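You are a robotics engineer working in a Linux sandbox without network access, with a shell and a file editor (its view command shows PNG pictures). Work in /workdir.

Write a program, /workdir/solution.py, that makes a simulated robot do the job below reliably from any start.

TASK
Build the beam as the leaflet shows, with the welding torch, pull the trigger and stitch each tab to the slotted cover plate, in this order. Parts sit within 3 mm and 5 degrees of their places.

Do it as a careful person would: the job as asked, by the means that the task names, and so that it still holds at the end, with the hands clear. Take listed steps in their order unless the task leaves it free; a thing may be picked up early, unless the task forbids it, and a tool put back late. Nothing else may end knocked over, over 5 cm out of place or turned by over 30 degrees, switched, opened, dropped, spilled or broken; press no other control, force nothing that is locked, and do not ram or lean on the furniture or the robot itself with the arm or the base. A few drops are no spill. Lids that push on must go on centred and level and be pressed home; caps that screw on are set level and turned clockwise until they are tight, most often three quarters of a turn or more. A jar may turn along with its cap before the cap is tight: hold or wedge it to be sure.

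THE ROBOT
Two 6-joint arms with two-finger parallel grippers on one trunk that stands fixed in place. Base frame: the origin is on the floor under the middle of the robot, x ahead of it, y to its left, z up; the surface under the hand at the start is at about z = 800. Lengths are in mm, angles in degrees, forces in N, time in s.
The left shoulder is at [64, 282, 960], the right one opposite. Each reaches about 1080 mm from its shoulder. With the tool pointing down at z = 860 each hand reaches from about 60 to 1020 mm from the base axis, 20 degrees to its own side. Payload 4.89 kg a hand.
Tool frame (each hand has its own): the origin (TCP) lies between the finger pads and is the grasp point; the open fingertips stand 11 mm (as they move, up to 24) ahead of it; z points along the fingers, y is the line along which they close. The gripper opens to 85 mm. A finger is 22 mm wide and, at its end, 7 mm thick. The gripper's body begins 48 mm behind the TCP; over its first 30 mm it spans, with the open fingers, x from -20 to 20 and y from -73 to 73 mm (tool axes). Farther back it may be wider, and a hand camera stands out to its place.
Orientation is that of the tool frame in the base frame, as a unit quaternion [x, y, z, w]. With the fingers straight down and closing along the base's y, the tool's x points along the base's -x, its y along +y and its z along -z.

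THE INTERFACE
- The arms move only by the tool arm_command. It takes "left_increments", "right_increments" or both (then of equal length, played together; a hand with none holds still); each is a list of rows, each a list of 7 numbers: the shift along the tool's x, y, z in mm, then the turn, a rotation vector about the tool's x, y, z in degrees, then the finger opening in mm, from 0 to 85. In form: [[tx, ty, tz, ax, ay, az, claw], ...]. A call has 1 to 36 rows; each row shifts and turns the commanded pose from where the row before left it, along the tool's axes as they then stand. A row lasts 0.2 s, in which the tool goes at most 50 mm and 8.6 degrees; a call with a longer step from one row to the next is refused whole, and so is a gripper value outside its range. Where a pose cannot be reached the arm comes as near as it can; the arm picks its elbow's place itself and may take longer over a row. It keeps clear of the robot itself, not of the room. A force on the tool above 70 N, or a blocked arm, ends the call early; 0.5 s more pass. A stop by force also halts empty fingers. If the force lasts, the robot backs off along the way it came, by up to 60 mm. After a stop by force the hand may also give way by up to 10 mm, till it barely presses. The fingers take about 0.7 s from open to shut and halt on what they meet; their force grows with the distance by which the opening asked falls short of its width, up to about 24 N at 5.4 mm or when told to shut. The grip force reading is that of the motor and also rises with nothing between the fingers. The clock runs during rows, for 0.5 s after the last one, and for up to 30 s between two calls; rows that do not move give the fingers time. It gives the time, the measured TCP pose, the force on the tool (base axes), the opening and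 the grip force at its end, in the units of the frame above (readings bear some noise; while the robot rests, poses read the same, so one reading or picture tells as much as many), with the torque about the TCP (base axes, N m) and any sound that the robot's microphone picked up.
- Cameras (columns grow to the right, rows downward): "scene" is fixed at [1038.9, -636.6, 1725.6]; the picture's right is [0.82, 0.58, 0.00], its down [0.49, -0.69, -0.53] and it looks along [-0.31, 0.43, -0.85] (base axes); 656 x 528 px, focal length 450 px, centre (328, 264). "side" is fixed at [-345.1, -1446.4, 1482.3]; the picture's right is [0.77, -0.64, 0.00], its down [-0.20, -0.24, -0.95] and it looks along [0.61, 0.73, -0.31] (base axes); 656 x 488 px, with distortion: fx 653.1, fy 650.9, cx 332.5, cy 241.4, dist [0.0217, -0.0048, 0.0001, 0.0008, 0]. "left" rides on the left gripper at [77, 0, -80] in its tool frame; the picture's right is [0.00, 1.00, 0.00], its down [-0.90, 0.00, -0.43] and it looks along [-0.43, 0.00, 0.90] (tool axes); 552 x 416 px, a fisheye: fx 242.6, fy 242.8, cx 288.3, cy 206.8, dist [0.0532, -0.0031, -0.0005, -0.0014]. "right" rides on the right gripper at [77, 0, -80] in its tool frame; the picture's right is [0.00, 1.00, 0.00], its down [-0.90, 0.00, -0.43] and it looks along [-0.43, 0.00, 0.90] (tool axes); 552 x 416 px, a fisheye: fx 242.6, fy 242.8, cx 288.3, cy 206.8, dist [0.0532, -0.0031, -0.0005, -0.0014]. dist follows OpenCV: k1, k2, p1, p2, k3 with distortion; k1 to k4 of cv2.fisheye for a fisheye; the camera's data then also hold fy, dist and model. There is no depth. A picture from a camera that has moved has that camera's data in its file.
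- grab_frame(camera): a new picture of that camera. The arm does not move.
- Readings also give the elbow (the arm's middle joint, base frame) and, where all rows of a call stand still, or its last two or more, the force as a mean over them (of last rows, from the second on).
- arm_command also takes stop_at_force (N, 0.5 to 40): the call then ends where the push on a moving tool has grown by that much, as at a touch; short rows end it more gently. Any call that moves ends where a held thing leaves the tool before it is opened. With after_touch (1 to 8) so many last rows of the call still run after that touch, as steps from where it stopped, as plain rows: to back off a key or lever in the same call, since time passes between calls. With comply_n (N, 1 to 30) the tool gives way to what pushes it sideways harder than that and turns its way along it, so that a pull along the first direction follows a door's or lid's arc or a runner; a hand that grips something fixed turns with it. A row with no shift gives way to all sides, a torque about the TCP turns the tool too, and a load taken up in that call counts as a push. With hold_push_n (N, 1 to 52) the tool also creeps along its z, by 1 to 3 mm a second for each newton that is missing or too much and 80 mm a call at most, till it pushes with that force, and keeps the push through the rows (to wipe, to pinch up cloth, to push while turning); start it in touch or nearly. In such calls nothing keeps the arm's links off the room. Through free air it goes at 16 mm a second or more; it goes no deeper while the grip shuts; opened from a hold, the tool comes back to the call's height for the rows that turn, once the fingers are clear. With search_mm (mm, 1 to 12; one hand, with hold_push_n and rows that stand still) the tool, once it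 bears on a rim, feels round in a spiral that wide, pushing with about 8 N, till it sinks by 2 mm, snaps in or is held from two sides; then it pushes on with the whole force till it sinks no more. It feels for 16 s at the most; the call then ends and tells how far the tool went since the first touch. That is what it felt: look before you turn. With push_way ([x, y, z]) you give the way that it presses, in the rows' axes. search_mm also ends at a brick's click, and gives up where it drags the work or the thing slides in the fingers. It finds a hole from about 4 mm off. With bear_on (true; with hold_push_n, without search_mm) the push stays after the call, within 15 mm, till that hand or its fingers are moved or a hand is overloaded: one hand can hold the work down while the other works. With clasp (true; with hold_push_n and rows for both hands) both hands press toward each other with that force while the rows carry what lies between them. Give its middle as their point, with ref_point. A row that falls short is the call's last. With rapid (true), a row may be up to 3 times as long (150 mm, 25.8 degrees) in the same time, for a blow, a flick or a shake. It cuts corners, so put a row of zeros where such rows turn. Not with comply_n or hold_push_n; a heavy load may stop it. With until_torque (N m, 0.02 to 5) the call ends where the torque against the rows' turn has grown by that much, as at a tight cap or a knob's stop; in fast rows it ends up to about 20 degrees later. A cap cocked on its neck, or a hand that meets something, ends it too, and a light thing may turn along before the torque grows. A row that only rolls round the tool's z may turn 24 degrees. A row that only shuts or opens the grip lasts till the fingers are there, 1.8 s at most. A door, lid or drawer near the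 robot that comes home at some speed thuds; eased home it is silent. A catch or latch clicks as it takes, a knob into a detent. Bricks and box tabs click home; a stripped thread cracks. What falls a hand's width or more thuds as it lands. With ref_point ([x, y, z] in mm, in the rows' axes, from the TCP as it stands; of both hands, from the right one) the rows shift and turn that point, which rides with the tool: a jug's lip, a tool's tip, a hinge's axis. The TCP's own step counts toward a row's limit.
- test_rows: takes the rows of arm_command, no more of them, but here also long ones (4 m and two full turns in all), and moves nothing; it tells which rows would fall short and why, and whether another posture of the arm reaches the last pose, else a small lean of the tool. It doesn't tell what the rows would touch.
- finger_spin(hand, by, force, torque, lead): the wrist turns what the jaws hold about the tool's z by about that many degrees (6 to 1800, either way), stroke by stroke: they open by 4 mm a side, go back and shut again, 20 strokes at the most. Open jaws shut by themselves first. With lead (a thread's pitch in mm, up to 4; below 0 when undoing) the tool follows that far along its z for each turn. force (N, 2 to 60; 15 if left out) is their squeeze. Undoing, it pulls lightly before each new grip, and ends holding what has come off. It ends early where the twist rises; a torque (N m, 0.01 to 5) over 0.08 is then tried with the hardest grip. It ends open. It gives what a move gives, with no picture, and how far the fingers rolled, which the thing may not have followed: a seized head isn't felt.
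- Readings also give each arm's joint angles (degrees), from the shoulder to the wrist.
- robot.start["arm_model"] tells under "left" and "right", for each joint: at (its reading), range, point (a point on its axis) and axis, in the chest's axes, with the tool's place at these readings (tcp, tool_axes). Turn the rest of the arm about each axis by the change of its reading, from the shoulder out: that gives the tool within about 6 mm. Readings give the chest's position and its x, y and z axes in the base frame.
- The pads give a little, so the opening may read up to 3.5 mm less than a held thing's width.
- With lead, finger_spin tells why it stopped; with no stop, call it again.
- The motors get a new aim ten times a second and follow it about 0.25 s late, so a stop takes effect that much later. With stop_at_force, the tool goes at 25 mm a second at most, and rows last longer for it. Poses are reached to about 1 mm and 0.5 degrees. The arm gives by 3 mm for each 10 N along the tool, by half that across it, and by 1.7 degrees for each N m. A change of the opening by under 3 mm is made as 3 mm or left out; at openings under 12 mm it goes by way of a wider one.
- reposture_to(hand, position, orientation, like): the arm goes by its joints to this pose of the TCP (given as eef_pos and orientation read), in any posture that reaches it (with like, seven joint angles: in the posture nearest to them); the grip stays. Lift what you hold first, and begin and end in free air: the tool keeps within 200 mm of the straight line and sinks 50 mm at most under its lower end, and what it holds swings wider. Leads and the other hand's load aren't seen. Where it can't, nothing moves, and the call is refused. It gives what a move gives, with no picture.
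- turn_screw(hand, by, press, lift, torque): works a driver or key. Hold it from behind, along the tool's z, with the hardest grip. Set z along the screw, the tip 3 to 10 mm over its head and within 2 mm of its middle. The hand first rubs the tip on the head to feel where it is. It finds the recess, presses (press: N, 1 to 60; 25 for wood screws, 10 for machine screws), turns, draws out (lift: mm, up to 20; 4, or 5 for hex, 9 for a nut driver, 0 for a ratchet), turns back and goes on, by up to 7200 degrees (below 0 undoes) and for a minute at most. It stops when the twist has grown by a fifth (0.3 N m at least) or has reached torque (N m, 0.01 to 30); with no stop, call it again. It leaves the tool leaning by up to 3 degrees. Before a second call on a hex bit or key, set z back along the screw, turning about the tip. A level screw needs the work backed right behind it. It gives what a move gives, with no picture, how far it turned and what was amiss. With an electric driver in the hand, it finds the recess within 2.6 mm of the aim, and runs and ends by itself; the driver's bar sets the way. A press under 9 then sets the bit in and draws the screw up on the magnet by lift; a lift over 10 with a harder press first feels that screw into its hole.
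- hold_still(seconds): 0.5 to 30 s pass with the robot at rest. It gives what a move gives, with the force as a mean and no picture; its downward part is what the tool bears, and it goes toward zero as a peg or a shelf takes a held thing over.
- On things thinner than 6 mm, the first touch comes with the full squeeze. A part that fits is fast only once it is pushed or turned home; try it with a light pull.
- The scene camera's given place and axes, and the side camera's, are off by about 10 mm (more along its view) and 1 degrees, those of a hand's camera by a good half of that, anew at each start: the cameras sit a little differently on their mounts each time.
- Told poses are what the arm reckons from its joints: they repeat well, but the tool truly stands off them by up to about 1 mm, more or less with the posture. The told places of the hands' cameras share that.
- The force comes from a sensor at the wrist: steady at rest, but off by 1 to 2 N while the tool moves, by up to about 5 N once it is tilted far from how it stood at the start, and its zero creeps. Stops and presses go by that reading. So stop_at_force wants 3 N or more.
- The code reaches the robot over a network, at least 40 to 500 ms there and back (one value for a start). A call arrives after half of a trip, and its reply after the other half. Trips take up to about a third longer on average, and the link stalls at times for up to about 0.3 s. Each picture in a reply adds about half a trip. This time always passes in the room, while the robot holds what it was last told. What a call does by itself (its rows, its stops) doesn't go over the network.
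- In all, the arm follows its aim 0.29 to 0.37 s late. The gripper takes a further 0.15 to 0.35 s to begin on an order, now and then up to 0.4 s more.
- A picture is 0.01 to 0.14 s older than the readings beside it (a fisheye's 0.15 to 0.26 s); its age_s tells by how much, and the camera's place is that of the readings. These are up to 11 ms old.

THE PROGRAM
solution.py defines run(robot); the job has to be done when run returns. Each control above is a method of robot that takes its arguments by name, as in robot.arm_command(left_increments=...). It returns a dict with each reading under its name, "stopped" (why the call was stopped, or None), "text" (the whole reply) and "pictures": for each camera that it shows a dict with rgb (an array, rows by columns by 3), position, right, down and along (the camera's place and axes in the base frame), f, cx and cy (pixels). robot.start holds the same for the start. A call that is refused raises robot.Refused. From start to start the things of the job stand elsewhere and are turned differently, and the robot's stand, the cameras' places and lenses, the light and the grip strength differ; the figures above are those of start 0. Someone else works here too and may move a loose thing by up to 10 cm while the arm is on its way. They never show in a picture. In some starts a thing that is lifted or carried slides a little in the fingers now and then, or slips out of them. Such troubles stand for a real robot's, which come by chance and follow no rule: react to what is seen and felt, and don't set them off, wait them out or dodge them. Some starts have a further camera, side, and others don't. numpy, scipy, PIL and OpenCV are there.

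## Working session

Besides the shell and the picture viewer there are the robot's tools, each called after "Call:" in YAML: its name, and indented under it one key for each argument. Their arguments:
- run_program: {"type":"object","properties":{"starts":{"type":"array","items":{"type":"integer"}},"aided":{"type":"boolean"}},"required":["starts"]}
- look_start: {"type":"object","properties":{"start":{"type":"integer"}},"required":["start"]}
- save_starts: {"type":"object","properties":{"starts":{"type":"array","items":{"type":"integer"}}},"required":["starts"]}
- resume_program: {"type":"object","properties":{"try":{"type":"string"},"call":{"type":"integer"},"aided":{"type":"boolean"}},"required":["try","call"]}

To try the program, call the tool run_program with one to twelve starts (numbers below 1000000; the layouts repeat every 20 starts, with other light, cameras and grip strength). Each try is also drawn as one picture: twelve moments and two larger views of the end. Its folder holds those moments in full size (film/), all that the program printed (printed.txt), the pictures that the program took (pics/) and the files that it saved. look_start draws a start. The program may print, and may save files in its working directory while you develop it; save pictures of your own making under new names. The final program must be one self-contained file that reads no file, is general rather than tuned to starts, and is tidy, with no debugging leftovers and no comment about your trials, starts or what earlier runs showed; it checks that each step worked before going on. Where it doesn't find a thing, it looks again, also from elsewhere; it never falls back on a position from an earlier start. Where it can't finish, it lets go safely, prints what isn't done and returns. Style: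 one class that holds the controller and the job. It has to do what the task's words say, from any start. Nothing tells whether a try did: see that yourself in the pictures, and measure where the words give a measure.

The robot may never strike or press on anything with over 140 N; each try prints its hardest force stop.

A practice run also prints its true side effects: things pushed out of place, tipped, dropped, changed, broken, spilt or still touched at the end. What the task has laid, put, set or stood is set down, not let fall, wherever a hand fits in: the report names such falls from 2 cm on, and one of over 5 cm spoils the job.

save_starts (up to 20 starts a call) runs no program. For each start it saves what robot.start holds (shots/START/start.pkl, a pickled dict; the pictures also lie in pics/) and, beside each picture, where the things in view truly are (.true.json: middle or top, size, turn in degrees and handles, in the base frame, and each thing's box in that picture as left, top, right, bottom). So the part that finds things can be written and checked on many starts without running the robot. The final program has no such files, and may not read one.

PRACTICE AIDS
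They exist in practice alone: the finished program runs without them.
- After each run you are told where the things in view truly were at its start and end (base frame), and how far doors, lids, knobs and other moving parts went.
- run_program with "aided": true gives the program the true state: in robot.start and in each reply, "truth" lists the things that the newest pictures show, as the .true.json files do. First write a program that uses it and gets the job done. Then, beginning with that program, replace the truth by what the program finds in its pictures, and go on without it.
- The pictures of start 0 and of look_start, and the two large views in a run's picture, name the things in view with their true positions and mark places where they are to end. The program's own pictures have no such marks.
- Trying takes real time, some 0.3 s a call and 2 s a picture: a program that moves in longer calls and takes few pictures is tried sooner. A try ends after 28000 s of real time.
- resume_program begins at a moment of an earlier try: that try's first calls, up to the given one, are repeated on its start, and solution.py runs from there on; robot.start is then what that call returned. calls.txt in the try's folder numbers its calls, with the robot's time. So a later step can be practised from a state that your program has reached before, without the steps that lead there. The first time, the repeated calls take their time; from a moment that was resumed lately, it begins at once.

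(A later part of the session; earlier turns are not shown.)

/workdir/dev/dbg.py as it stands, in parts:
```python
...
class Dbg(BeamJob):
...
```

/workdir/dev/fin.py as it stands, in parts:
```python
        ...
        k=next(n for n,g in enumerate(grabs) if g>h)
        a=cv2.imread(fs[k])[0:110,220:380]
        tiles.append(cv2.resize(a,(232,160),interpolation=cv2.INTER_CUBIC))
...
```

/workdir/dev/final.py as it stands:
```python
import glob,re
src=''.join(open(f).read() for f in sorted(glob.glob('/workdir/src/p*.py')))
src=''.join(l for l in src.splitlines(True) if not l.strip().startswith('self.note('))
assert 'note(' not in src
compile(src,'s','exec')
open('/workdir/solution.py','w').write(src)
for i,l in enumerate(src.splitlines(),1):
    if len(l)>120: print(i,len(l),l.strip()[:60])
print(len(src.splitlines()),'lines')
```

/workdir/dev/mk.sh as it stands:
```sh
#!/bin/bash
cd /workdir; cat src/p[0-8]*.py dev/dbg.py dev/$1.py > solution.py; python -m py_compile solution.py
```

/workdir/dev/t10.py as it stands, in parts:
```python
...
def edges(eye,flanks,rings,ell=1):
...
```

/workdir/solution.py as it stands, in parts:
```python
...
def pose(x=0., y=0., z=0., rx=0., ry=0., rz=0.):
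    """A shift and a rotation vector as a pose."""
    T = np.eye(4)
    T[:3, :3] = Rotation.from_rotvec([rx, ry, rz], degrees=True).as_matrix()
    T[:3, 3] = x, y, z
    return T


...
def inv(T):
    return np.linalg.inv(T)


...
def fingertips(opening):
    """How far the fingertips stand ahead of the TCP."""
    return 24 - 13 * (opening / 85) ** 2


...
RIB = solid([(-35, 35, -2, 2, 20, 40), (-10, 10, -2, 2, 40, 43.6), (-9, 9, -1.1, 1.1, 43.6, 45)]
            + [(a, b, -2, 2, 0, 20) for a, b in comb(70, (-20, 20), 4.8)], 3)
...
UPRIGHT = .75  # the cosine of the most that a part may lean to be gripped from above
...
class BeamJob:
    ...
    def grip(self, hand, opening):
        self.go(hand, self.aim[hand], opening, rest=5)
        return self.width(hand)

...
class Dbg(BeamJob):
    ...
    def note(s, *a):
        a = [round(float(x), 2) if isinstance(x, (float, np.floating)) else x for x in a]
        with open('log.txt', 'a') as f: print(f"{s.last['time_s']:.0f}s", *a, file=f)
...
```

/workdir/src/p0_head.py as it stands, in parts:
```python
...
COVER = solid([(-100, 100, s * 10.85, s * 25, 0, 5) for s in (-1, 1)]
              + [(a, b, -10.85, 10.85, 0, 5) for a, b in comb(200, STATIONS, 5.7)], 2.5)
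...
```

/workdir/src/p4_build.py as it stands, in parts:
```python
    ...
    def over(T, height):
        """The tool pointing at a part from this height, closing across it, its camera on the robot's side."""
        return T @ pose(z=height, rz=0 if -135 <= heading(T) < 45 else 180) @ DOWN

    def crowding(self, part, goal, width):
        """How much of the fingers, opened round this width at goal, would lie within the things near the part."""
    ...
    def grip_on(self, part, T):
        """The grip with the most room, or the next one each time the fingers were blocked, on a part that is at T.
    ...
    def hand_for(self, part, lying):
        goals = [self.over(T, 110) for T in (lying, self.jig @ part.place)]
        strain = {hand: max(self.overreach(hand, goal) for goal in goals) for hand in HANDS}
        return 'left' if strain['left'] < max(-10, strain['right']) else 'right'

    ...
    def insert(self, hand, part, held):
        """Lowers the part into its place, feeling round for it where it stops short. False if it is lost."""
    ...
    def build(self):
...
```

```bash
cd /workdir/runs; for d in 081_start83 082_start40; do grep -v ' pic ' $d/log.txt | grep -E '^[0-9]+s' | grep -v -E 'SYNC' | cut -c1-170; done
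```

```text
622s search [398.7 399.5] 0.52 [478.46 318.73 867.85   7.8   57.24 163.55]
622s search [398.7 399.5] 1.0 [472.   308.06 869.58 -22.72  17.94  10.92]
662s   closer [475.42 306.17 872.89 -24.96  24.54   6.93] 0.12
662s search [398.7 399.5] 0.73 [474.85 326.83 874.09  33.85  57.67 158.75]
706s   closer [479.12 321.99 873.33  23.94  68.2  161.35] 0.14
706s search [328.7 469.5] 0.26 [252.84 485.85 859.24  33.45  39.71  86.07]
706s search [468.7 469.5] 0.59 [548.31 499.06 820.88 -32.05 -38.84  89.67]
706s search [328.7 329.5] 0.66 [226.87 286.66 855.99  25.97  26.05  87.04]
749s   closer [224.67 281.21 849.88  24.32  16.    85.54] 0.12
749s search [468.7 329.5] 0.95 [550.74 275.57 865.25 -51.08 -10.29   7.  ]
792s   closer [548.41 274.4  863.62 -46.79  -3.54   4.11] 0.43
801s search [614.56 134.52] 0.9 [542.33 104.75 812.54  58.69  59.67  74.7 ]
841s   closer [542.29 104.92 812.38  58.21  58.92  75.12] 0.91
841s crowding [np.int64(42), np.int64(48), np.int64(0)] 0
860s grasp 39.6 [-2.0, 2.2, 13.3]
878s stage [ 0.43 -1.62 -0.73 -0.83  0.93  0.19] 0.8
893s grasp 4.1 [0.0, -0.3, -0.5]
906s in hand [ 0.   -0.01 -0.    0.    0.    0.09] 0.92
906s refresh jig [ 0.01 -1.2   0.17] 0.89
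908s in hand [-0.   -0.02  0.   -0.    0.    0.  ] 0.84
908s refresh jig [ 0.29  0.02 -0.08] 0.87
916s insert (0, 0) 18.1 [ -0.16  -0.25 -18.07  -0.22  -0.12   0.05] [0.1, -0.4, 2.0]
924s insert (0.8, 0) 18.8 [  0.44  -0.35 -18.77  -0.22  -0.01   0.17] [0.3, -0.2, 0.3]
932s insert (-0.8, 0) 18.2 [  0.04  -0.14 -18.17   0.13  -0.24   0.17] [-0.1, 0.4, 0.8]
940s insert (1.6, 0) 18.8 [  0.34   0.05 -18.77   0.24  -0.01   0.17] [-0.1, -0.1, -0.3]
948s insert (-1.6, 0) 18.1 [ -0.16  -0.44 -18.07  -0.1    0.34  -0.41] [-0.7, -0.4, 0.8]
955s refresh jig [-0.11  0.27  0.02] 0.88
955s seated [ 1.76 -0.57  1.35 -1.37 -0.96  0.06] 0.75
962s refresh board [-0.16  0.16 -0.05] 0.75
962s locate rib [ 0.86 -0.51  0.01  0.03  0.01  0.03] 0.53
974s search [552.7 135.6] 0.83 [586.96 136.61 809.59   5.91   5.18  90.29]
1014s   closer [586.74 136.46 809.66   5.86   5.67  90.08] 0.8
1014s crowding [np.int64(0)] 0
1030s grasp 4.1 [1.0, -0.3, 1.7]
1036s in hand [ 0.   -0.44 -0.    0.    0.   -0.02] 0.89
1036s refresh jig [-0.24  0.96 -0.03] 0.81
1038s in hand [ 0.   -0.02  0.   -0.    0.   -0.02] 0.89
1038s refresh jig [-0.04 -0.09  0.01] 0.78
1048s insert (0, 0) 0.3 [ 0.2  -0.26 -0.3   0.1  -0.18 -0.17] [1.1, 0.4, 1.1]
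1053s refresh jig [-0.06 -0.03 -0.03] 0.79
1053s seated [-0.18  0.5   0.16  0.14 -0.26 -0.18] 0.77
1222s search [664.9 -49.4] 0.88 [660.93 -44.06 818.42   8.51  -8.29 170.59]
1262s   closer [660.91 -44.02 818.48   8.49  -8.44 170.59] 0.88
1262s crowding [np.int64(42), np.int64(2), np.int64(0)] 0
1275s touch [ -0.2   -0.26 -11.66  -0.11  -0.06   0.19] [-0.2, -0.8, 2.2]
1287s search [703.4 -52.8] 0.87 [660.89 -44.23 818.31   8.69  -8.37 170.6 ]
1327s   closer [660.91 -44.08 818.71   8.54  -8.57 170.59] 0.88
1327s crowding [np.int64(43), np.int64(2), np.int64(0)] 1
1339s touch [  0.27  -0.   -30.31   0.22  -0.11  -0.03] [-0.3, -0.4, 1.9]
1351s search [624.  -42.5] 0.87 [661.06 -44.04 818.44   8.32  -8.22 170.66]
1391s   closer [660.94 -44.07 818.51   8.42  -8.36 170.62] 0.88
1391s crowding [np.int64(43), np.int64(2), np.int64(0)] 2
1403s touch [ -0.64  -0.2  -39.88   0.1    0.21   0.12] [0.1, 0.1, 2.9]
1415s search [665.6 -49.5] 0.87 [660.95 -44.33 818.5    8.42  -8.38 170.64]
1456s   closer [660.97 -44.29 818.62   8.43  -8.47 170.64] 0.87
1456s crowding [np.int64(44), np.int64(3), np.int64(0)] 3
1469s touch [ -0.04  -0.59 -11.29  -0.32  -0.33  -0.14] [-0.3, -1.7, 3.3]
1481s search [703.4 -53.2] 0.88 [660.95 -44.33 818.95   8.66  -8.91 170.57]
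1521s   closer [660.99 -44.27 818.82   8.59  -8.78 170.59] 0.88
1521s crowding [np.int64(44), np.int64(3), np.int64(0)] 4
1534s touch [ -0.31  -0.16 -29.86   0.45  -0.17   0.34] [0.1, -0.2, 2.9]
1546s search [624.2 -42.2] 0.86 [661.13 -44.05 818.48   8.35  -8.55 170.66]
1585s   closer [661.08 -44.11 818.51   8.4   -8.51 170.67] 0.87
1585s crowding [np.int64(43), np.int64(2), np.int64(0)] 5
1597s touch [  0.4   -0.59 -39.41   0.41  -0.14  -0.18] [0.1, 0.0, 3.0]
1609s search [665.7 -49.6] 0.87 [661.03 -44.23 818.76   8.52  -8.7  170.67]
1648s   closer [661.05 -44.27 818.58   8.46  -8.56 170.67] 0.87
1648s crowding [np.int64(44), np.int64(3), np.int64(0)] 6
1662s touch [  0.15  -0.11 -11.4   -0.35  -0.    -0.21] [0.2, -0.8, 2.4]
```

```bash
cd /workdir; cat dev/full.py; cat dev/d2.py; cat > dev/oc.py <<'E'
def run(robot):
    j = Dbg(robot); plain = j.grip_on
    side = 1 + int(robot.start['left_eef_pos'][0] * 10) % 2
    def forced(part, T):
        if part.model is COVER and not hasattr(j, 'once'): j.once = j.blocked = side
        return plain(part, T)
    j.grip_on = forced
    try: j.build(); print('built', side)
    except Trouble as t: print(t, side)
E
dev/mk.sh oc
```

```text
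def run(robot):
    j = Dbg(robot)
    j.work()
    j.keep('end')
    if j.jig is not None and not any(j.opening[h] == 0 for h in HANDS):
        j.survey()
class Drop(Dbg):
    def insert(s, hand, part, held):
        k = next(i for i, p in enumerate(s.parts) if p is part)
        if k in s.todo:
            s.todo.remove(k)
            a, g = s.aim[hand], s.seat_pose(part, held)
            share = s.rng.uniform(0, 1) ** 2
            s.note('DROP', k, s.count + 1, share)
            s.go(hand, between(a, placed(g, [*g[:2, 3], CARRY_Z]), share), step=45)
            s.go(hand, between(a, placed(g, [*g[:2, 3], CARRY_Z]), min(1, share + .15)), part.thick + 10, step=5)
            s.grip(hand, 0)
            if not s.holds(hand, part.thick): return False
        return Dbg.insert(s, hand, part, held)
def run(robot):
    j = Drop(robot)
    j.rng = rng = np.random.default_rng(int(robot.start['left_eef_pos'][0] * 10 + robot.start['pictures']['scene']['rgb'][:9, :9].sum()))
    j.todo = [rng.integers(2), 2 + rng.integers(4), 6]
    try: j.build(); print('built')
    except Trouble as t: print(t)
    j.keep('end')
```

Call:
run_program:
  starts: [1,2,3]

```text
start 1: the program ran to its end; ended at 363 s after 225 calls; force stops 0; side effects: none; picture: runs/083_start1/film.png
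truly, at the start (base frame, mm): long notched rail middle [615.0, 297.0, 829.0], turned 0.0 degrees; long notched rail middle [615.0, 257.0, 829.0], turned 0.0 degrees; short cross rib middle [534.0, 187.0, 831.0], turned -90.0 degrees; short cross rib middle [588.0, 187.0, 831.0], turned -90.0 degrees; short cross rib middle [642.0, 187.0, 831.0], turned -90.0 degrees; short cross rib middle [696.0, 187.0, 831.0], turned -90.0 degrees; slotted cover plate middle [615.0, 91.0, 827.0], turned 0.0 degrees; welding torch middle [745.0, -241.0, 814.0], turned -144.0 degrees; trigger mode dial middle [730.0, 495.0, 1068.0], turned to 0.0 degrees (shut 0.0, open 70.0); steel test coupon middle [550.0, -285.0, 803.0], turned -86.0 degrees; leaflet middle [865.0, 160.0, 933.0], turned -90.0 degrees; gas test button middle [733.0, 562.0, 985.0], slid to -0.0 (shut 0.0, open 4.0); beam parts board middle [615.0, 185.0, 812.0], turned -90.0 degrees; beam jig middle [585.0, -85.0, 813.0], turned -90.0 degrees; welding magnet middle [555.0, 376.0, 808.0], turned 10.0 degrees; steel test coupon middle [713.0, -313.0, 803.0], turned -113.0 degrees
truly, at the end (base frame, mm): long notched rail middle [565.0, -85.0, 832.0], turned -90.0 degrees; long notched rail middle [605.0, -85.0, 832.0], turned -90.0 degrees; short cross rib middle [585.0, -160.0, 834.0], turned 0.0 degrees; short cross rib middle [585.0, -110.0, 834.0], turned 0.0 degrees; short cross rib middle [586.0, -61.0, 834.0], turned 0.0 degrees; short cross rib middle [586.0, -10.0, 834.0], turned 0.0 degrees; slotted cover plate middle [585.0, -86.0, 854.0], turned -90.0 degrees; welding torch middle [745.0, -241.0, 814.0], turned -144.0 degrees; beam jig middle [585.0, -85.0, 813.0], turned -90.0 degrees; gas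 nozzle middle [720.0, -67.0, 813.0], turned -144.0 degrees; steel test coupon middle [550.0, -285.0, 803.0], turned -86.0 degrees; wire brush middle [545.0, -550.0, 820.0], turned 93.0 degrees; beam parts board middle [615.0, 185.0, 812.0], turned -90.0 degrees; steel test coupon middle [713.0, -313.0, 803.0], turned -113.0 degrees; torch trigger middle [761.0, -318.0, 815.0], slid to -0.0 (shut 0.0, open 4.0); pliers middle [632.0, -512.0, 808.0], turned -82.0 degrees
truly, parts that move: trigger mode dial turns from 0 (shut) to 70 (open) degrees: 0 at the start, 0 to 0 on the way, 0 at the end; gas test button slides from 0 (shut) to 4 (open) mm: -0 at the start, -0 to -0 on the way, -0 at the end; torch trigger slides from 0 (shut) to 4 (open) mm: -0 at the start, -0 to -0 on the way, -0 at the end; current dial turns from 0 (shut) to 200 (open) degrees: 100 at the start, 100 to 100 on the way, 100 at the end
built 1

start 2: the program ran to its end; ended at 458 s after 230 calls; force stops 0; side effects: none; picture: runs/083_start2/film.png
truly, at the start (base frame, mm): long notched rail middle [601.0, 245.0, 829.0], turned 1.0 degrees; long notched rail middle [602.0, 205.0, 829.0], turned 1.0 degrees; short cross rib middle [522.0, 134.0, 831.0], turned -89.0 degrees; short cross rib middle [576.0, 135.0, 831.0], turned -89.0 degrees; short cross rib middle [630.0, 135.0, 831.0], turned -89.0 degrees; short cross rib middle [684.0, 136.0, 831.0], turned -89.0 degrees; slotted cover plate middle [604.0, 39.0, 827.0], turned 1.0 degrees; welding torch middle [745.0, -291.0, 814.0], turned -144.0 degrees; beam parts board middle [603.0, 133.0, 812.0], turned -89.0 degrees; welding magnet middle [555.0, 326.0, 808.0], turned 10.0 degrees; trigger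 mode dial middle [730.0, 445.0, 1068.0], turned to 0.0 degrees (shut 0.0, open 70.0); steel test coupon middle [550.0, -335.0, 803.0], turned -86.0 degrees; beam jig middle [585.0, -135.0, 813.0], turned -90.0 degrees; steel test coupon middle [695.0, -348.0, 803.0], turned -95.0 degrees; torch trigger middle [761.0, -368.0, 815.0], slid to -0.0 (shut 0.0, open 4.0); gas nozzle middle [720.0, -117.0, 813.0], turned -144.0 degrees
truly, at the end (base frame, mm): long notched rail middle [565.0, -135.0, 832.0], turned -90.0 degrees; long notched rail middle [605.0, -135.0, 832.0], turned -90.0 degrees; short cross rib middle [585.0, -211.0, 834.0], turned 0.0 degrees; short cross rib middle [585.0, -160.0, 834.0], turned 0.0 degrees; short cross rib middle [585.0, -110.0, 834.0], turned 0.0 degrees; short cross rib middle [585.0, -60.0, 835.0], turned 0.0 degrees; slotted cover plate middle [585.0, -135.0, 855.0], turned -90.0 degrees; welding torch middle [745.0, -291.0, 814.0], turned -144.0 degrees; beam jig middle [585.0, -135.0, 813.0], turned -90.0 degrees; gas nozzle middle [720.0, -117.0, 813.0], turned -144.0 degrees; steel test coupon middle [550.0, -335.0, 803.0], turned -86.0 degrees; steel test coupon middle [695.0, -348.0, 803.0], turned -95.0 degrees; beam parts board middle [603.0, 133.0, 812.0], turned -89.0 degrees; wire brush middle [545.0, -600.0, 820.0], turned 93.0 degrees; torch trigger middle [761.0, -368.0, 815.0], slid to -0.0 (shut 0.0, open 4.0); flat steel plate middle [857.0, -292.0, 803.0], turned -82.0 degrees
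truly, parts that move: trigger mode dial turns from 0 (shut) to 70 (open) degrees: 0 at the start, 0 to 0 on the way, 0 at the end; torch trigger slides from 0 (shut) to 4 (open) mm: -0 at the start, -0 to -0 on the way, -0 at the end; gas test button slides from 0 (shut) to 4 (open) mm: -0 at the start, -0 to -0 on the way, -0 at the end; current dial turns from 0 (shut) to 200 (open) degrees: 100 at the start, 100 to 100 on the way, 100 at the end
built 1

start 3: the program ran to its end; ended at 372 s after 200 calls; force stops 0; side effects: none; picture: runs/083_start3/film.png
truly, at the start (base frame, mm): long notched rail middle [615.0, 247.0, 829.0], turned 0.0 degrees; long notched rail middle [615.0, 207.0, 829.0], turned 0.0 degrees; short cross rib middle [534.0, 137.0, 831.0], turned -90.0 degrees; short cross rib middle [588.0, 137.0, 831.0], turned -90.0 degrees; short cross rib middle [642.0, 137.0, 831.0], turned -90.0 degrees; short cross rib middle [696.0, 137.0, 831.0], turned -90.0 degrees; slotted cover plate middle [615.0, 41.0, 827.0], turned 0.0 degrees; welding torch middle [745.0, -291.0, 814.0], turned -144.0 degrees; beam jig middle [585.0, -135.0, 813.0], turned -90.0 degrees; trigger mode dial middle [730.0, 445.0, 1068.0], turned to 0.0 degrees (shut 0.0, open 70.0); gas nozzle middle [720.0, -117.0, 813.0], turned -144.0 degrees; welding magnet middle [555.0, 326.0, 808.0], turned 10.0 degrees; steel test coupon middle [550.0, -335.0, 803.0], turned -86.0 degrees; beam parts board middle [615.0, 135.0, 812.0], turned -90.0 degrees; steel test coupon middle [693.0, -368.0, 803.0], turned -99.0 degrees; gas test button middle [733.0, 512.0, 985.0], slid to -0.0 (shut 0.0, open 4.0)
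truly, at the end (base frame, mm): long notched rail middle [565.0, -136.0, 832.0], turned -90.0 degrees; long notched rail middle [605.0, -136.0, 832.0], turned -90.0 degrees; short cross rib middle [585.0, -211.0, 834.0], turned 0.0 degrees; short cross rib middle [585.0, -161.0, 834.0], turned 0.0 degrees; short cross rib middle [585.0, -111.0, 834.0], turned 0.0 degrees; short cross rib middle [585.0, -61.0, 835.0], turned 0.0 degrees; slotted cover plate middle [585.0, -135.0, 855.0], turned -90.0 degrees; welding torch middle [745.0, -291.0, 814.0], turned -144.0 degrees; beam jig middle [585.0, -135.0, 813.0], turned -90.0 degrees; gas nozzle middle [720.0, -117.0, 813.0], turned -144.0 degrees; steel test coupon middle [550.0, -335.0, 803.0], turned -86.0 degrees; steel test coupon middle [693.0, -368.0, 803.0], turned -99.0 degrees; beam parts board middle [615.0, 135.0, 812.0], turned -90.0 degrees; wire brush middle [545.0, -600.0, 820.0], turned 93.0 degrees; torch trigger middle [761.0, -368.0, 815.0], slid to -0.0 (shut 0.0, open 4.0); pliers middle [632.0, -562.0, 808.0], turned -82.0 degrees
truly, parts that move: trigger mode dial turns from 0 (shut) to 70 (open) degrees: 0 at the start, 0 to 0 on the way, 0 at the end; gas test button slides from 0 (shut) to 4 (open) mm: -0 at the start, -0 to -0 on the way, -0 at the end; current dial turns from 0 (shut) to 200 (open) degrees: 100 at the start, 100 to 100 on the way, 100 at the end; torch trigger slides from 0 (shut) to 4 (open) mm: -0 at the start, -0 to -0 on the way, -0 at the end
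built 2
```

```bash
cd /workdir/runs; for d in 083*; do echo $d; grep -v ' pic ' $d/log.txt | grep -E '^[0-9]+s' | grep -v -E 'SYNC' | sed -n '/locate cover/,$p' | cut -c1-170; done
```

```text
083_start1
329s locate cover plate [-0.05  0.01  0.19  0.01 -0.27  0.02] 0.98
329s crowding [np.int64(0), np.int64(0), np.int64(0)] 1
341s grasp 50.2 [0.0, 0.0, 0.5]
348s in hand [ 0.14  0.1   0.31 -0.09  0.15  0.08] 0.84
348s refresh jig [-0.43  0.56 -0.03] 0.92
350s in hand [ 0.01 -0.    0.07 -0.05  0.1   0.03] 0.9
350s refresh jig [-0.24  0.17 -0.04] 0.84
358s insert (0, 0) 0.5 [-0.25 -0.35 -0.48  0.02  0.05  0.16] [0.3, 0.2, -2.8]
363s refresh jig [ 0.91 -0.25  0.  ] 0.88
363s seated [-0.86  0.51  0.62 -1.01  0.1  -0.16] 0.97
083_start2
419s locate cover plate [ 0.01  0.02 -0.03 -0.01 -0.13 -0.02] 0.95
419s crowding [np.int64(0), np.int64(0), np.int64(0)] 1
433s grasp 50.0 [1.2, 0.7, 1.3]
440s in hand [-0.04 -0.55  0.   -0.03 -0.26  0.23] 0.86
440s refresh jig [ 0.97  0.92 -0.02] 1.0
443s in hand [ 0.   -0.01 -0.12  0.04 -0.17  0.09] 0.86
443s refresh jig [-0.61 -0.05  0.03] 0.83
452s insert (0, 0) 0.4 [ 0.18  0.39 -0.44  0.06  0.07 -0.12] [0.5, 1.1, -0.8]
458s refresh jig [ 0.24 -0.21  0.03] 0.91
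458s seated [ 0.36  0.06  0.5  -0.73  0.05 -0.03] 0.96
083_start3
334s locate cover plate [-0.02  0.04 -0.08 -0.02 -0.1   0.02] 0.94
334s crowding [np.int64(0), np.int64(0), np.int64(0)] 2
347s grasp 49.9 [-2.0, 0.5, 4.2]
354s in hand [-0.34  0.12  0.74 -0.19 -0.15  0.01] 0.74
354s refresh jig [ 0.44  0.2  -0.19] 0.87
357s in hand [-0.1  -0.11  0.03 -0.08  0.18  0.03] 0.92
357s refresh jig [-0.09  0.1  -0.04] 0.79
366s insert (0, 0) 0.5 [ 0.4   0.01 -0.54  0.21 -0.03  0.32] [0.4, 0.1, -1.4]
372s refresh jig [-0.41 -0.29 -0.05] 0.88
372s seated [ 0.81  0.19  0.   -1.    0.03 -0.18] 0.92
```

```bash
cd /workdir; python dev/final.py; cp solution.py final_084.py; grep -n '#' solution.py | grep -v -- '-----'; sed -n '/def crowding/,/def hand_for/p' solution.py; cat src/p5_torch.py src/p6_weld.py | grep -v 'self.note('; python -m pyflakes solution.py 2>&1 | head
```

```text
1313 lines
123:# Each thing's x runs along its length, and its origin is in the middle of its underside.
141:# The torch's x runs along its handle, and its y points to the trigger. The nozzle's origin is the wire's tip.
157:STRIKE, FINISH = 13., -9.5  # across the plate: just beyond one end of a slot, and at the other end of its tab
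158:WELDING = vec(-8, 38, 29)  # the torch's yaw, pitch and roll
159:WIRE_SLOPE = 41.  # much flatter, and the nozzle's rim would touch before the wire
165:CAMERA_OFFSET = vec(0, -35.1, -105.3)  # CAMERA_AT along the camera's own axes
169:UPRIGHT = .75  # the cosine of the most that a part may lean to be gripped from above
    def crowding(self, part, goal, width):
        """How much of the fingers, opened round this width at goal, would lie within the things near the part."""
        half, tip = min(width + 20, 82) / 2, fingertips(width) - 9
        fingers = apply(goal, [(x, side * (half + y), tip - back) for x in np.linspace(-11, 11, 8) for side in (-1, 1)
                               for back in range(0, 40, 3) for y in np.linspace(0, 7.5 + back / 4, 4)])
        inside = False
        for boxes, T in self.others(part, 'board') + self.others(part, 'jig'):
            near = apply(inv(T), fingers)[:, None]
            inside |= ((near > boxes[..., 0] + .5) & (near < boxes[..., 1] - .5)).all(2).any(1)
        return np.sum(inside)

    def grip_on(self, part, T):
        """The grip with the most room, or the next one each time the fingers were blocked, on a part that is at T.

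        An upright part is taken from above and a fallen one by its edges. Returns the tool's pose, the width between
        the fingers and how far along the part they are.
        """
        if T[2, 2] > UPRIGHT:
            grips = [(self.over(T @ pose(along), part.grip), part.thick, along)
                     for along in ((0, 41, -41) if part.model is COVER else (0,))]
        else:
            lean, low = np.degrees(np.arctan2(T[2, 2], T[2, 1])), 0 if T[2, 2] > 0 else 40
            level = T @ pose(z=low, rx=np.clip(lean, -15, 15)) @ pose(z=-low)
            grips = [(T @ pose(0, fingertips(70) - 8, 16, rx=90) @ pose(rz=-90), 70, 0)] if part.model is RIB else []
            grips += [(level @ pose(along, fingertips(40) - 8, 20, rx=90), 40, along) for along in (25, -25)]
        return sorted(grips, key=lambda grip: self.crowding(part, *grip[:2]))[self.blocked % len(grips)]

    def hand_for(self, part, lying):

    # ------------------------------------------------------------------ handling the torch

    @staticmethod
    def torch_at(point, position, yaw, pitch, roll=0.):
        """The torch with this point of it at position, turned left from the base's y, nose down and trigger down."""
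        T = pose(rz=90 + yaw) @ pose(ry=pitch) @ pose(rx=-roll)
        return placed(T, position - T[:3, :3] @ point[:3, 3])

    def watch(self, views, T, pivot, changes, blur):
        """The held torch's pose, which may have moved by such changes about the pivot on it since it was at T."""
        things = [(model, inv(pivot) @ at) for model, at in TORCH]
        G = self.lock_on(views, things, T @ pivot, changes, blur, (4, 4, 4, 4, 4, 4))
        G, share = self.fit(views, things, G, (8, 8, 8, 8, 8, 8), (3, 2, 2))
        if share < .6:
            raise Trouble('the torch is not where the hands should have it')
        return G @ inv(pivot)

    def watch_carried(self, views, T):
        return self.watch(views, T, CARRY_GRIP, spread(x=(6, 6), z=(16, 4), ry=(18, 2), rz=(12, 1)), 2)

    def see_nozzle(self):
        """Measures the nozzle in a new view of the left camera, and returns that view."""
        view = self.picture('left')
        nozzle = [(NOZZLE, inv(NECK) @ TIP)]
        for held, changes in ((self.in_left, spread(x=(4, 4), z=(12, 3), ry=(10, 1.25), rz=(7, 1))),
                              (inv(NECK_GRIP), spread(x=(8, 4), z=(9, 3), ry=(20, 1.25), rz=(8, 1))),
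                              (self.in_left, spread(x=(8, 4), z=(36, 4), ry=(16, 2), rz=(7, 1)))):
            found = self.lock_on([view], nozzle, view.tool @ held @ NECK, changes, 1.2, (4, 2, 4, 0, 4, 4))
            found, share = self.fit([view], nozzle, found, (20, 4, 20, 0, 20, 20), (3, 2, 2, 2))
            if share > .72:
                self.in_left = inv(view.tool) @ found @ inv(NECK)
                view.screens.append((NOZZLE_SCREEN, found @ inv(NECK) @ TIP))
                return view
        raise Trouble('the nozzle is not where the hands should have it')

    def watch_hanging(self):
        views = [self.see_nozzle(), self.picture('right')]
        views[0].screens.pop()
        T = self.watch(views, views[0].tool @ self.in_left, NECK, spread(rx=(24, 1), ry=(3, 1), rz=(2, .5)), 2.5)
        self.in_left = inv(views[0].tool) @ T
        return T

    def carry(self, T, goal, hands, **options):
        """Takes the torch from the pose T to goal with these hands. Returns goal."""
        change = goal @ inv(T)
        stopped = self.move({hand: change @ self.aim[hand] for hand in hands}, about=apply(T, TIP[:3, 3]),
                            **{'step': 10, 'turn': 3, **options})
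        if min(self.width(hand) for hand in hands) < 10:
            raise Trouble('the torch slipped out of a hand')
        if stopped and 'stop_at_force' not in options:
            raise Trouble(f'the torch could not be carried: {stopped}')
        return goal

    def take_torch(self):
        """Picks the torch up by its handle with the right hand. Returns its pose."""
        self.find('right', 'torch')
        for _ in range(6):
            goal = self.torch @ LYING @ CARRY_GRIP
            if not self.refresh(self.look_from('right', goal @ pose(z=-90), 65), 'torch'):
                self.find('right', 'torch')
                continue
            goal = self.torch @ LYING @ CARRY_GRIP
            self.go('right', goal @ pose(z=-35), step=20, rest=1)
            self.settle('right', goal @ pose(z=-35))
            if not self.go('right', self.shifted('right', goal), step=10, stop_at_force=8):
                if self.grip('right', 0) > 28:
                    if self.torch_home is None:
                        self.torch_home = self.torch @ LYING
                    self.in_right = inv(self.aim['right']) @ self.torch @ LYING
                    self.rise('right', goal[2, 3] + 20, step=4)
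                    if self.width('right') > 28:
                        self.rise('right', goal[2, 3] + 90, step=7)
                    if self.width('right') > 28:
                        return self.aim['right'] @ self.in_right
            self.grip('right', 65)
            self.rise('right', CARRY_Z)
        raise Trouble('the torch could not be picked up')

    def hand_over(self, T):
        """Takes the torch's neck in the left hand too, and lowers its handle to where it can hang."""
        for along in range(-170, 90, 10):
            stage = self.torch_at(HERE, apply(self.jig, vec(along, -135, 115)), 12, -3)
            hanging = self.torch_at(NECK, [*apply(stage, NECK[:3, 3])[:2], 935], 12, -17)
            if self.overreach('left', hanging @ NECK_GRIP) < -8:
                break
        T = self.carry(T, stage, ['right'], rest=3)
        views = [self.picture('right')]
        T = self.watch_carried(views, T)
        self.go('left', self.reachable('left', pose(z=60) @ T @ NECK_GRIP @ pose(20, 70, -70)), 55, step=45)
        for offset in (pose(20, 70, -70), pose(0, 0, -60)):
            views.append(self.look_from('left', T @ NECK_GRIP @ offset))
            T = self.watch_carried(views, T)
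        self.go('left', self.shifted('left', T @ NECK_GRIP), step=12, rest=1, stop_at_force=8)
        if not 10 < self.grip('left', 0) < 20:
            raise Trouble('the neck of the torch was missed')
        self.in_left = inv(NECK_GRIP)
        self.carry(T, hanging, HANDS, rest=2)

    def regrip(self, grip):
        """Moves the right hand to this grip while the torch hangs from the left one. Returns the torch's pose."""
        self.grip('right', 85)
        T = self.watch_hanging()
        here = inv(T) @ self.measured('right')
        self.go('right', T @ placed(grip, (here[0, 3], grip[1, 3], max(here[2, 3], grip[2, 3]))), step=10, turn=5)
        self.go('right', T @ grip, step=10, turn=5, rest=2)
        T = self.watch_hanging()
        self.settle('right', T @ grip)
        self.in_right = inv(grip)
        if self.grip('right', 0) < 28:
            raise Trouble('the handle of the torch was missed')
        return T

    def hand_back(self):
        """Takes the hanging torch's weight in the right hand and frees the left one. Returns the torch's pose."""
        if self.width('left') < 10:
            raise Trouble('the torch slipped out of the left hand')
        T = self.regrip(CARRY_GRIP)
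        T = self.carry(T, self.torch_at(NECK, apply(T, NECK[:3, 3]), heading(T) - 90, -3), HANDS, rest=2)
        self.grip('left', 55)
        self.go('left', self.aim['left'] @ pose(z=apply(self.in_left, NECK[:3, 3])[2] - 65), step=15)
        views = [self.look_from('left', self.aim['left'] @ pose(20, 70, -10)), self.picture('right')]
        self.park('left')
        return self.watch_carried(views, T)

    def lay_down(self, T):
        """Sets the torch down where it lay, and takes the right hand away."""
        self.set_down('right', self.torch_home @ inv(T) @ self.aim['right'])
        self.torch = self.torch_home @ inv(LYING)

    def torch_is_back(self):
        """Whether the torch is seen lying where it was taken from."""
        self.find('right', 'torch')
        off = parts_of(inv(self.torch_home) @ self.torch @ LYING)
        return np.linalg.norm(off[:3]) < 20 and abs(off[5]) < 6

    # ------------------------------------------------------------------ welding

    def tip(self):
        """Where the wire's tip is, in the jig's frame."""
        return apply(inv(self.jig) @ self.measured('left') @ self.in_left, TIP[:3, 3])

    def guide(self, points):
        """Leads the wire's tip with both hands through these points of the jig's frame, a row for each."""
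        shifts = (np.array(points, float) - self.tip()) @ self.jig[:3, :3].T
        stopped = self.send({hand: [pose(*shift) @ self.aim[hand] for shift in shifts] for hand in HANDS})
        if stopped:
            raise Trouble(f'the torch could not be guided: {stopped}')

    def tip_to(self, *point):
        count = int(np.linalg.norm(point - self.tip()) / 8) + 1
        self.guide([*np.linspace(self.tip(), point, count + 1)[1:], point, point, point])

    def see_work(self):
        """Measures the nozzle and the cover plate in one view, and returns that view."""
        view = self.see_nozzle()
        T, share = self.track(view, [(COVER, self.parts[-1].place)], self.jig, 0, self.beads())
        if share < .55:
            raise Trouble('the beam is not where it was')
        self.jig = T
        slide = parts_of(inv(NECK) @ NECK_GRIP @ self.in_left @ NECK)
        if abs(slide[2]) > 14 or abs(slide[4]) > 18:
            raise Trouble('the neck of the torch slides in the fingers')
        if self.width('right') < 37:
            raise Trouble('the trigger is no longer pulled')
        return view

    def beads(self):
        return [(BEAD, self.jig @ pose(x)) for x in self.struck]

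    def hover(self, x):
        """Brings the wire over the near end of the tab at x, steep enough to touch first."""
        spot = vec(x, STRIKE, COVER_TOP + 10)
        for _ in range(5):
            self.tip_to(*spot)
            T = self.see_work().tool @ self.in_left
            wire = T @ TIP
            lack = WIRE_SLOPE + np.degrees(np.arcsin(wire[2, 0]))
            if lack > 3:
                turned = pose(0, 0, 0, *lack * unit(np.cross(vec(0, 0, 1), wire[:3, 0])))
                self.carry(T, pose(*wire[:3, 3]) @ turned @ pose(*-wire[:3, 3]) @ T, HANDS, turn=1.5)
            elif np.linalg.norm(spot - self.tip()) < 2.5:
                return
        raise Trouble('the wire does not stay over its tab')

    def gap_shades(self, x):
        """Draws the torch back to look at the tab at x.

        Returns, for each millimetre of it, the shade of the darkest 2 mm across the slot as a share of the plate's.
        """
        across, along = np.meshgrid(np.arange(-12, 12.1, .5), np.arange(-8, 8.1))
        slot = np.abs(across[0]) <= 2.5
        for back in (24, 30, 36):
            self.tip_to(x - 2, STRIKE + back, COVER_TOP + 18)
            view = self.see_work()
            points = apply(self.jig, np.stack([x + across, along, np.full(along.shape, COVER_TOP)], -1))
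            if self.in_sight(view, points[:, slot].reshape(-1, 3)).all():
                shade = self.sample(view.rgb, self.project(view, points)).mean(2)
                seam = np.sort(shade[:, slot], axis=1) / np.median(shade[np.abs(across) >= 8])
                return np.where(seam[:, -1] > .8, seam[:, :4].mean(1), 0)
        raise Trouble('a tab does not come into sight')

    def stitch(self, x):
        """Strikes the arc with a touch and draws the wire along over the tab at x, till a bead hides its dark gap."""
        start, end, up = vec(x, STRIKE, COVER_TOP), vec(x, FINISH, COVER_TOP), vec(0, 0, 1)
        depths = [1.5, 1.5, 3., 3.]
        shades = self.gap_shades(x)
        open_gap = self.struck.setdefault(x, np.median(shades))
        while np.sum(shades < open_gap + .17) > 2:
            if not depths:
                raise Trouble('the torch lays no bead')
            depth = depths.pop(0)
            seam = np.linspace(start, end, 26) + (3.5 - depth) * up
            self.hover(x)
            self.guide([start + 6 * up, start + 3 * up, start, start - depth * up, start - depth * up, *seam[1:],
                        seam[-1], end + 8 * up, end + 16 * up])
            self.last = self.robot.hold_still(seconds=3)
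            shades = self.gap_shades(x)
        self.open_tabs.remove(x)

    def stitch_tabs(self):
        """Pulls the trigger, stands the torch up over the beam, stitches the open tabs and lets it hang again."""
        T = self.regrip(TRIGGER_GRIP)
        untwisted = self.aim['left'] @ inv(NECK_GRIP)
        T = self.carry(T, pose(*apply(T, NECK[:3, 3]) - apply(untwisted, NECK[:3, 3])) @ untwisted, ['right'])
        held, path = inv(self.aim['left']) @ T, [T]
        first, hanging = apply(T, TIP[:3, 3]), vec(heading(T) - 90, -np.degrees(np.arcsin(T[2, 0])), 0)
        try:
            for stage in (.25, .5, .75, 1):
                tip = first + stage * (apply(self.jig, vec(75, 0, COVER_TOP + 38)) - first)
                goal = self.torch_at(TIP, tip, *(hanging + stage * (WELDING - hanging)))
                path.append(self.carry(path[-1], goal, HANDS, rest=3))
                view = self.see_nozzle()
                if stage == .5 and not self.refresh(view, 'jig', self.beads()):
                    if not self.spot(view, 'jig'):
                        raise Trouble('the beam was not found')
            self.see_work()
            for x in list(self.open_tabs):
                self.stitch(x)
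        finally:
            self.swing_back(held, path[:-1])

    def swing_back(self, held, path):
        """Takes the torch, held so in the left hand, back along this path to where it hangs."""
        if self.width('left') < 10:
            raise Trouble('the torch slipped out of the left hand')
        if self.width('right') < 28:
            self.grip('right', 85)
            self.go('right', self.aim['right'] @ pose(z=-70), step=15)
        T = self.aim['left'] @ held
        for goal in [pose(z=20) @ T, *path[::-1]]:
            T = self.carry(T, goal, HANDS)

    def weld(self):
        """Stitches the tabs and puts the torch back; after a mishap the torch is set down and taken anew."""
        self.park('left')
        for _ in range(5):
            try:
                T = self.take_torch()
                if self.open_tabs:
                    self.hand_over(T)
                    try:
                        self.stitch_tabs()
                    except Trouble as trouble:
                        print(f'Stitching was broken off: {trouble}.')
                    T = self.hand_back()
                self.lay_down(T)
            except Trouble as trouble:
                print(f'The torch is set down: {trouble}.')
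                self.let_go()
            if not self.open_tabs and self.torch_is_back():
                self.torch_home = None
                return
        raise Trouble('the torch could not be worked')
python3.13: No module named pyflakes
```

```bash
cd /workdir; python - <<'E'
p='src/p4_build.py'; s=open(p).read()
a=s.index("    def grip_on(self"); b=s.index("    def hand_for(")
s=s[:a]+'''    def grip_on(self, part, T):
        """The grip with the most room on a part that is at T, or the next one each time the fingers were blocked.

        An upright part is taken from above; a fallen one by its ends or, with the tool nearer to plumb, by its long
        edges. Returns the tool's pose, the width between the fingers and how far along the part they are.
        """
        if T[2, 2] > UPRIGHT:
            places = (0, 41, -41) if part.model is COVER else (0,)
            grips = [(self.over(T @ pose(along), part.grip), part.thick, along) for along in places]
        else:
            lean = np.clip(np.degrees(np.arctan2(T[2, 2], T[2, 1])), -15, 15)
            lower_edge = pose(z=0 if lean > 0 else 40)
            level = T @ lower_edge @ pose(rx=lean) @ inv(lower_edge)
            grips = [(level @ pose(along, fingertips(40) - 8, 20, rx=90), 40, along) for along in (25, -25)]
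            if part.model is RIB:
                grips.insert(0, (T @ pose(0, fingertips(70) - 8, 16, rx=90) @ pose(rz=-90), 70, 0))
        self.note('crowding', [int(self.crowding(part, *grip[:2])) for grip in grips], self.blocked)
        return sorted(grips, key=lambda grip: self.crowding(part, *grip[:2]))[self.blocked % len(grips)]

'''+s[b:]
open(p,'w').write(s)
E
sed -i 's/\[0:110,220:380\]/[20:170,270:488]/' dev/fin.py
python dev/final.py; cp solution.py final_084.py
```

```text
1315 lines
```

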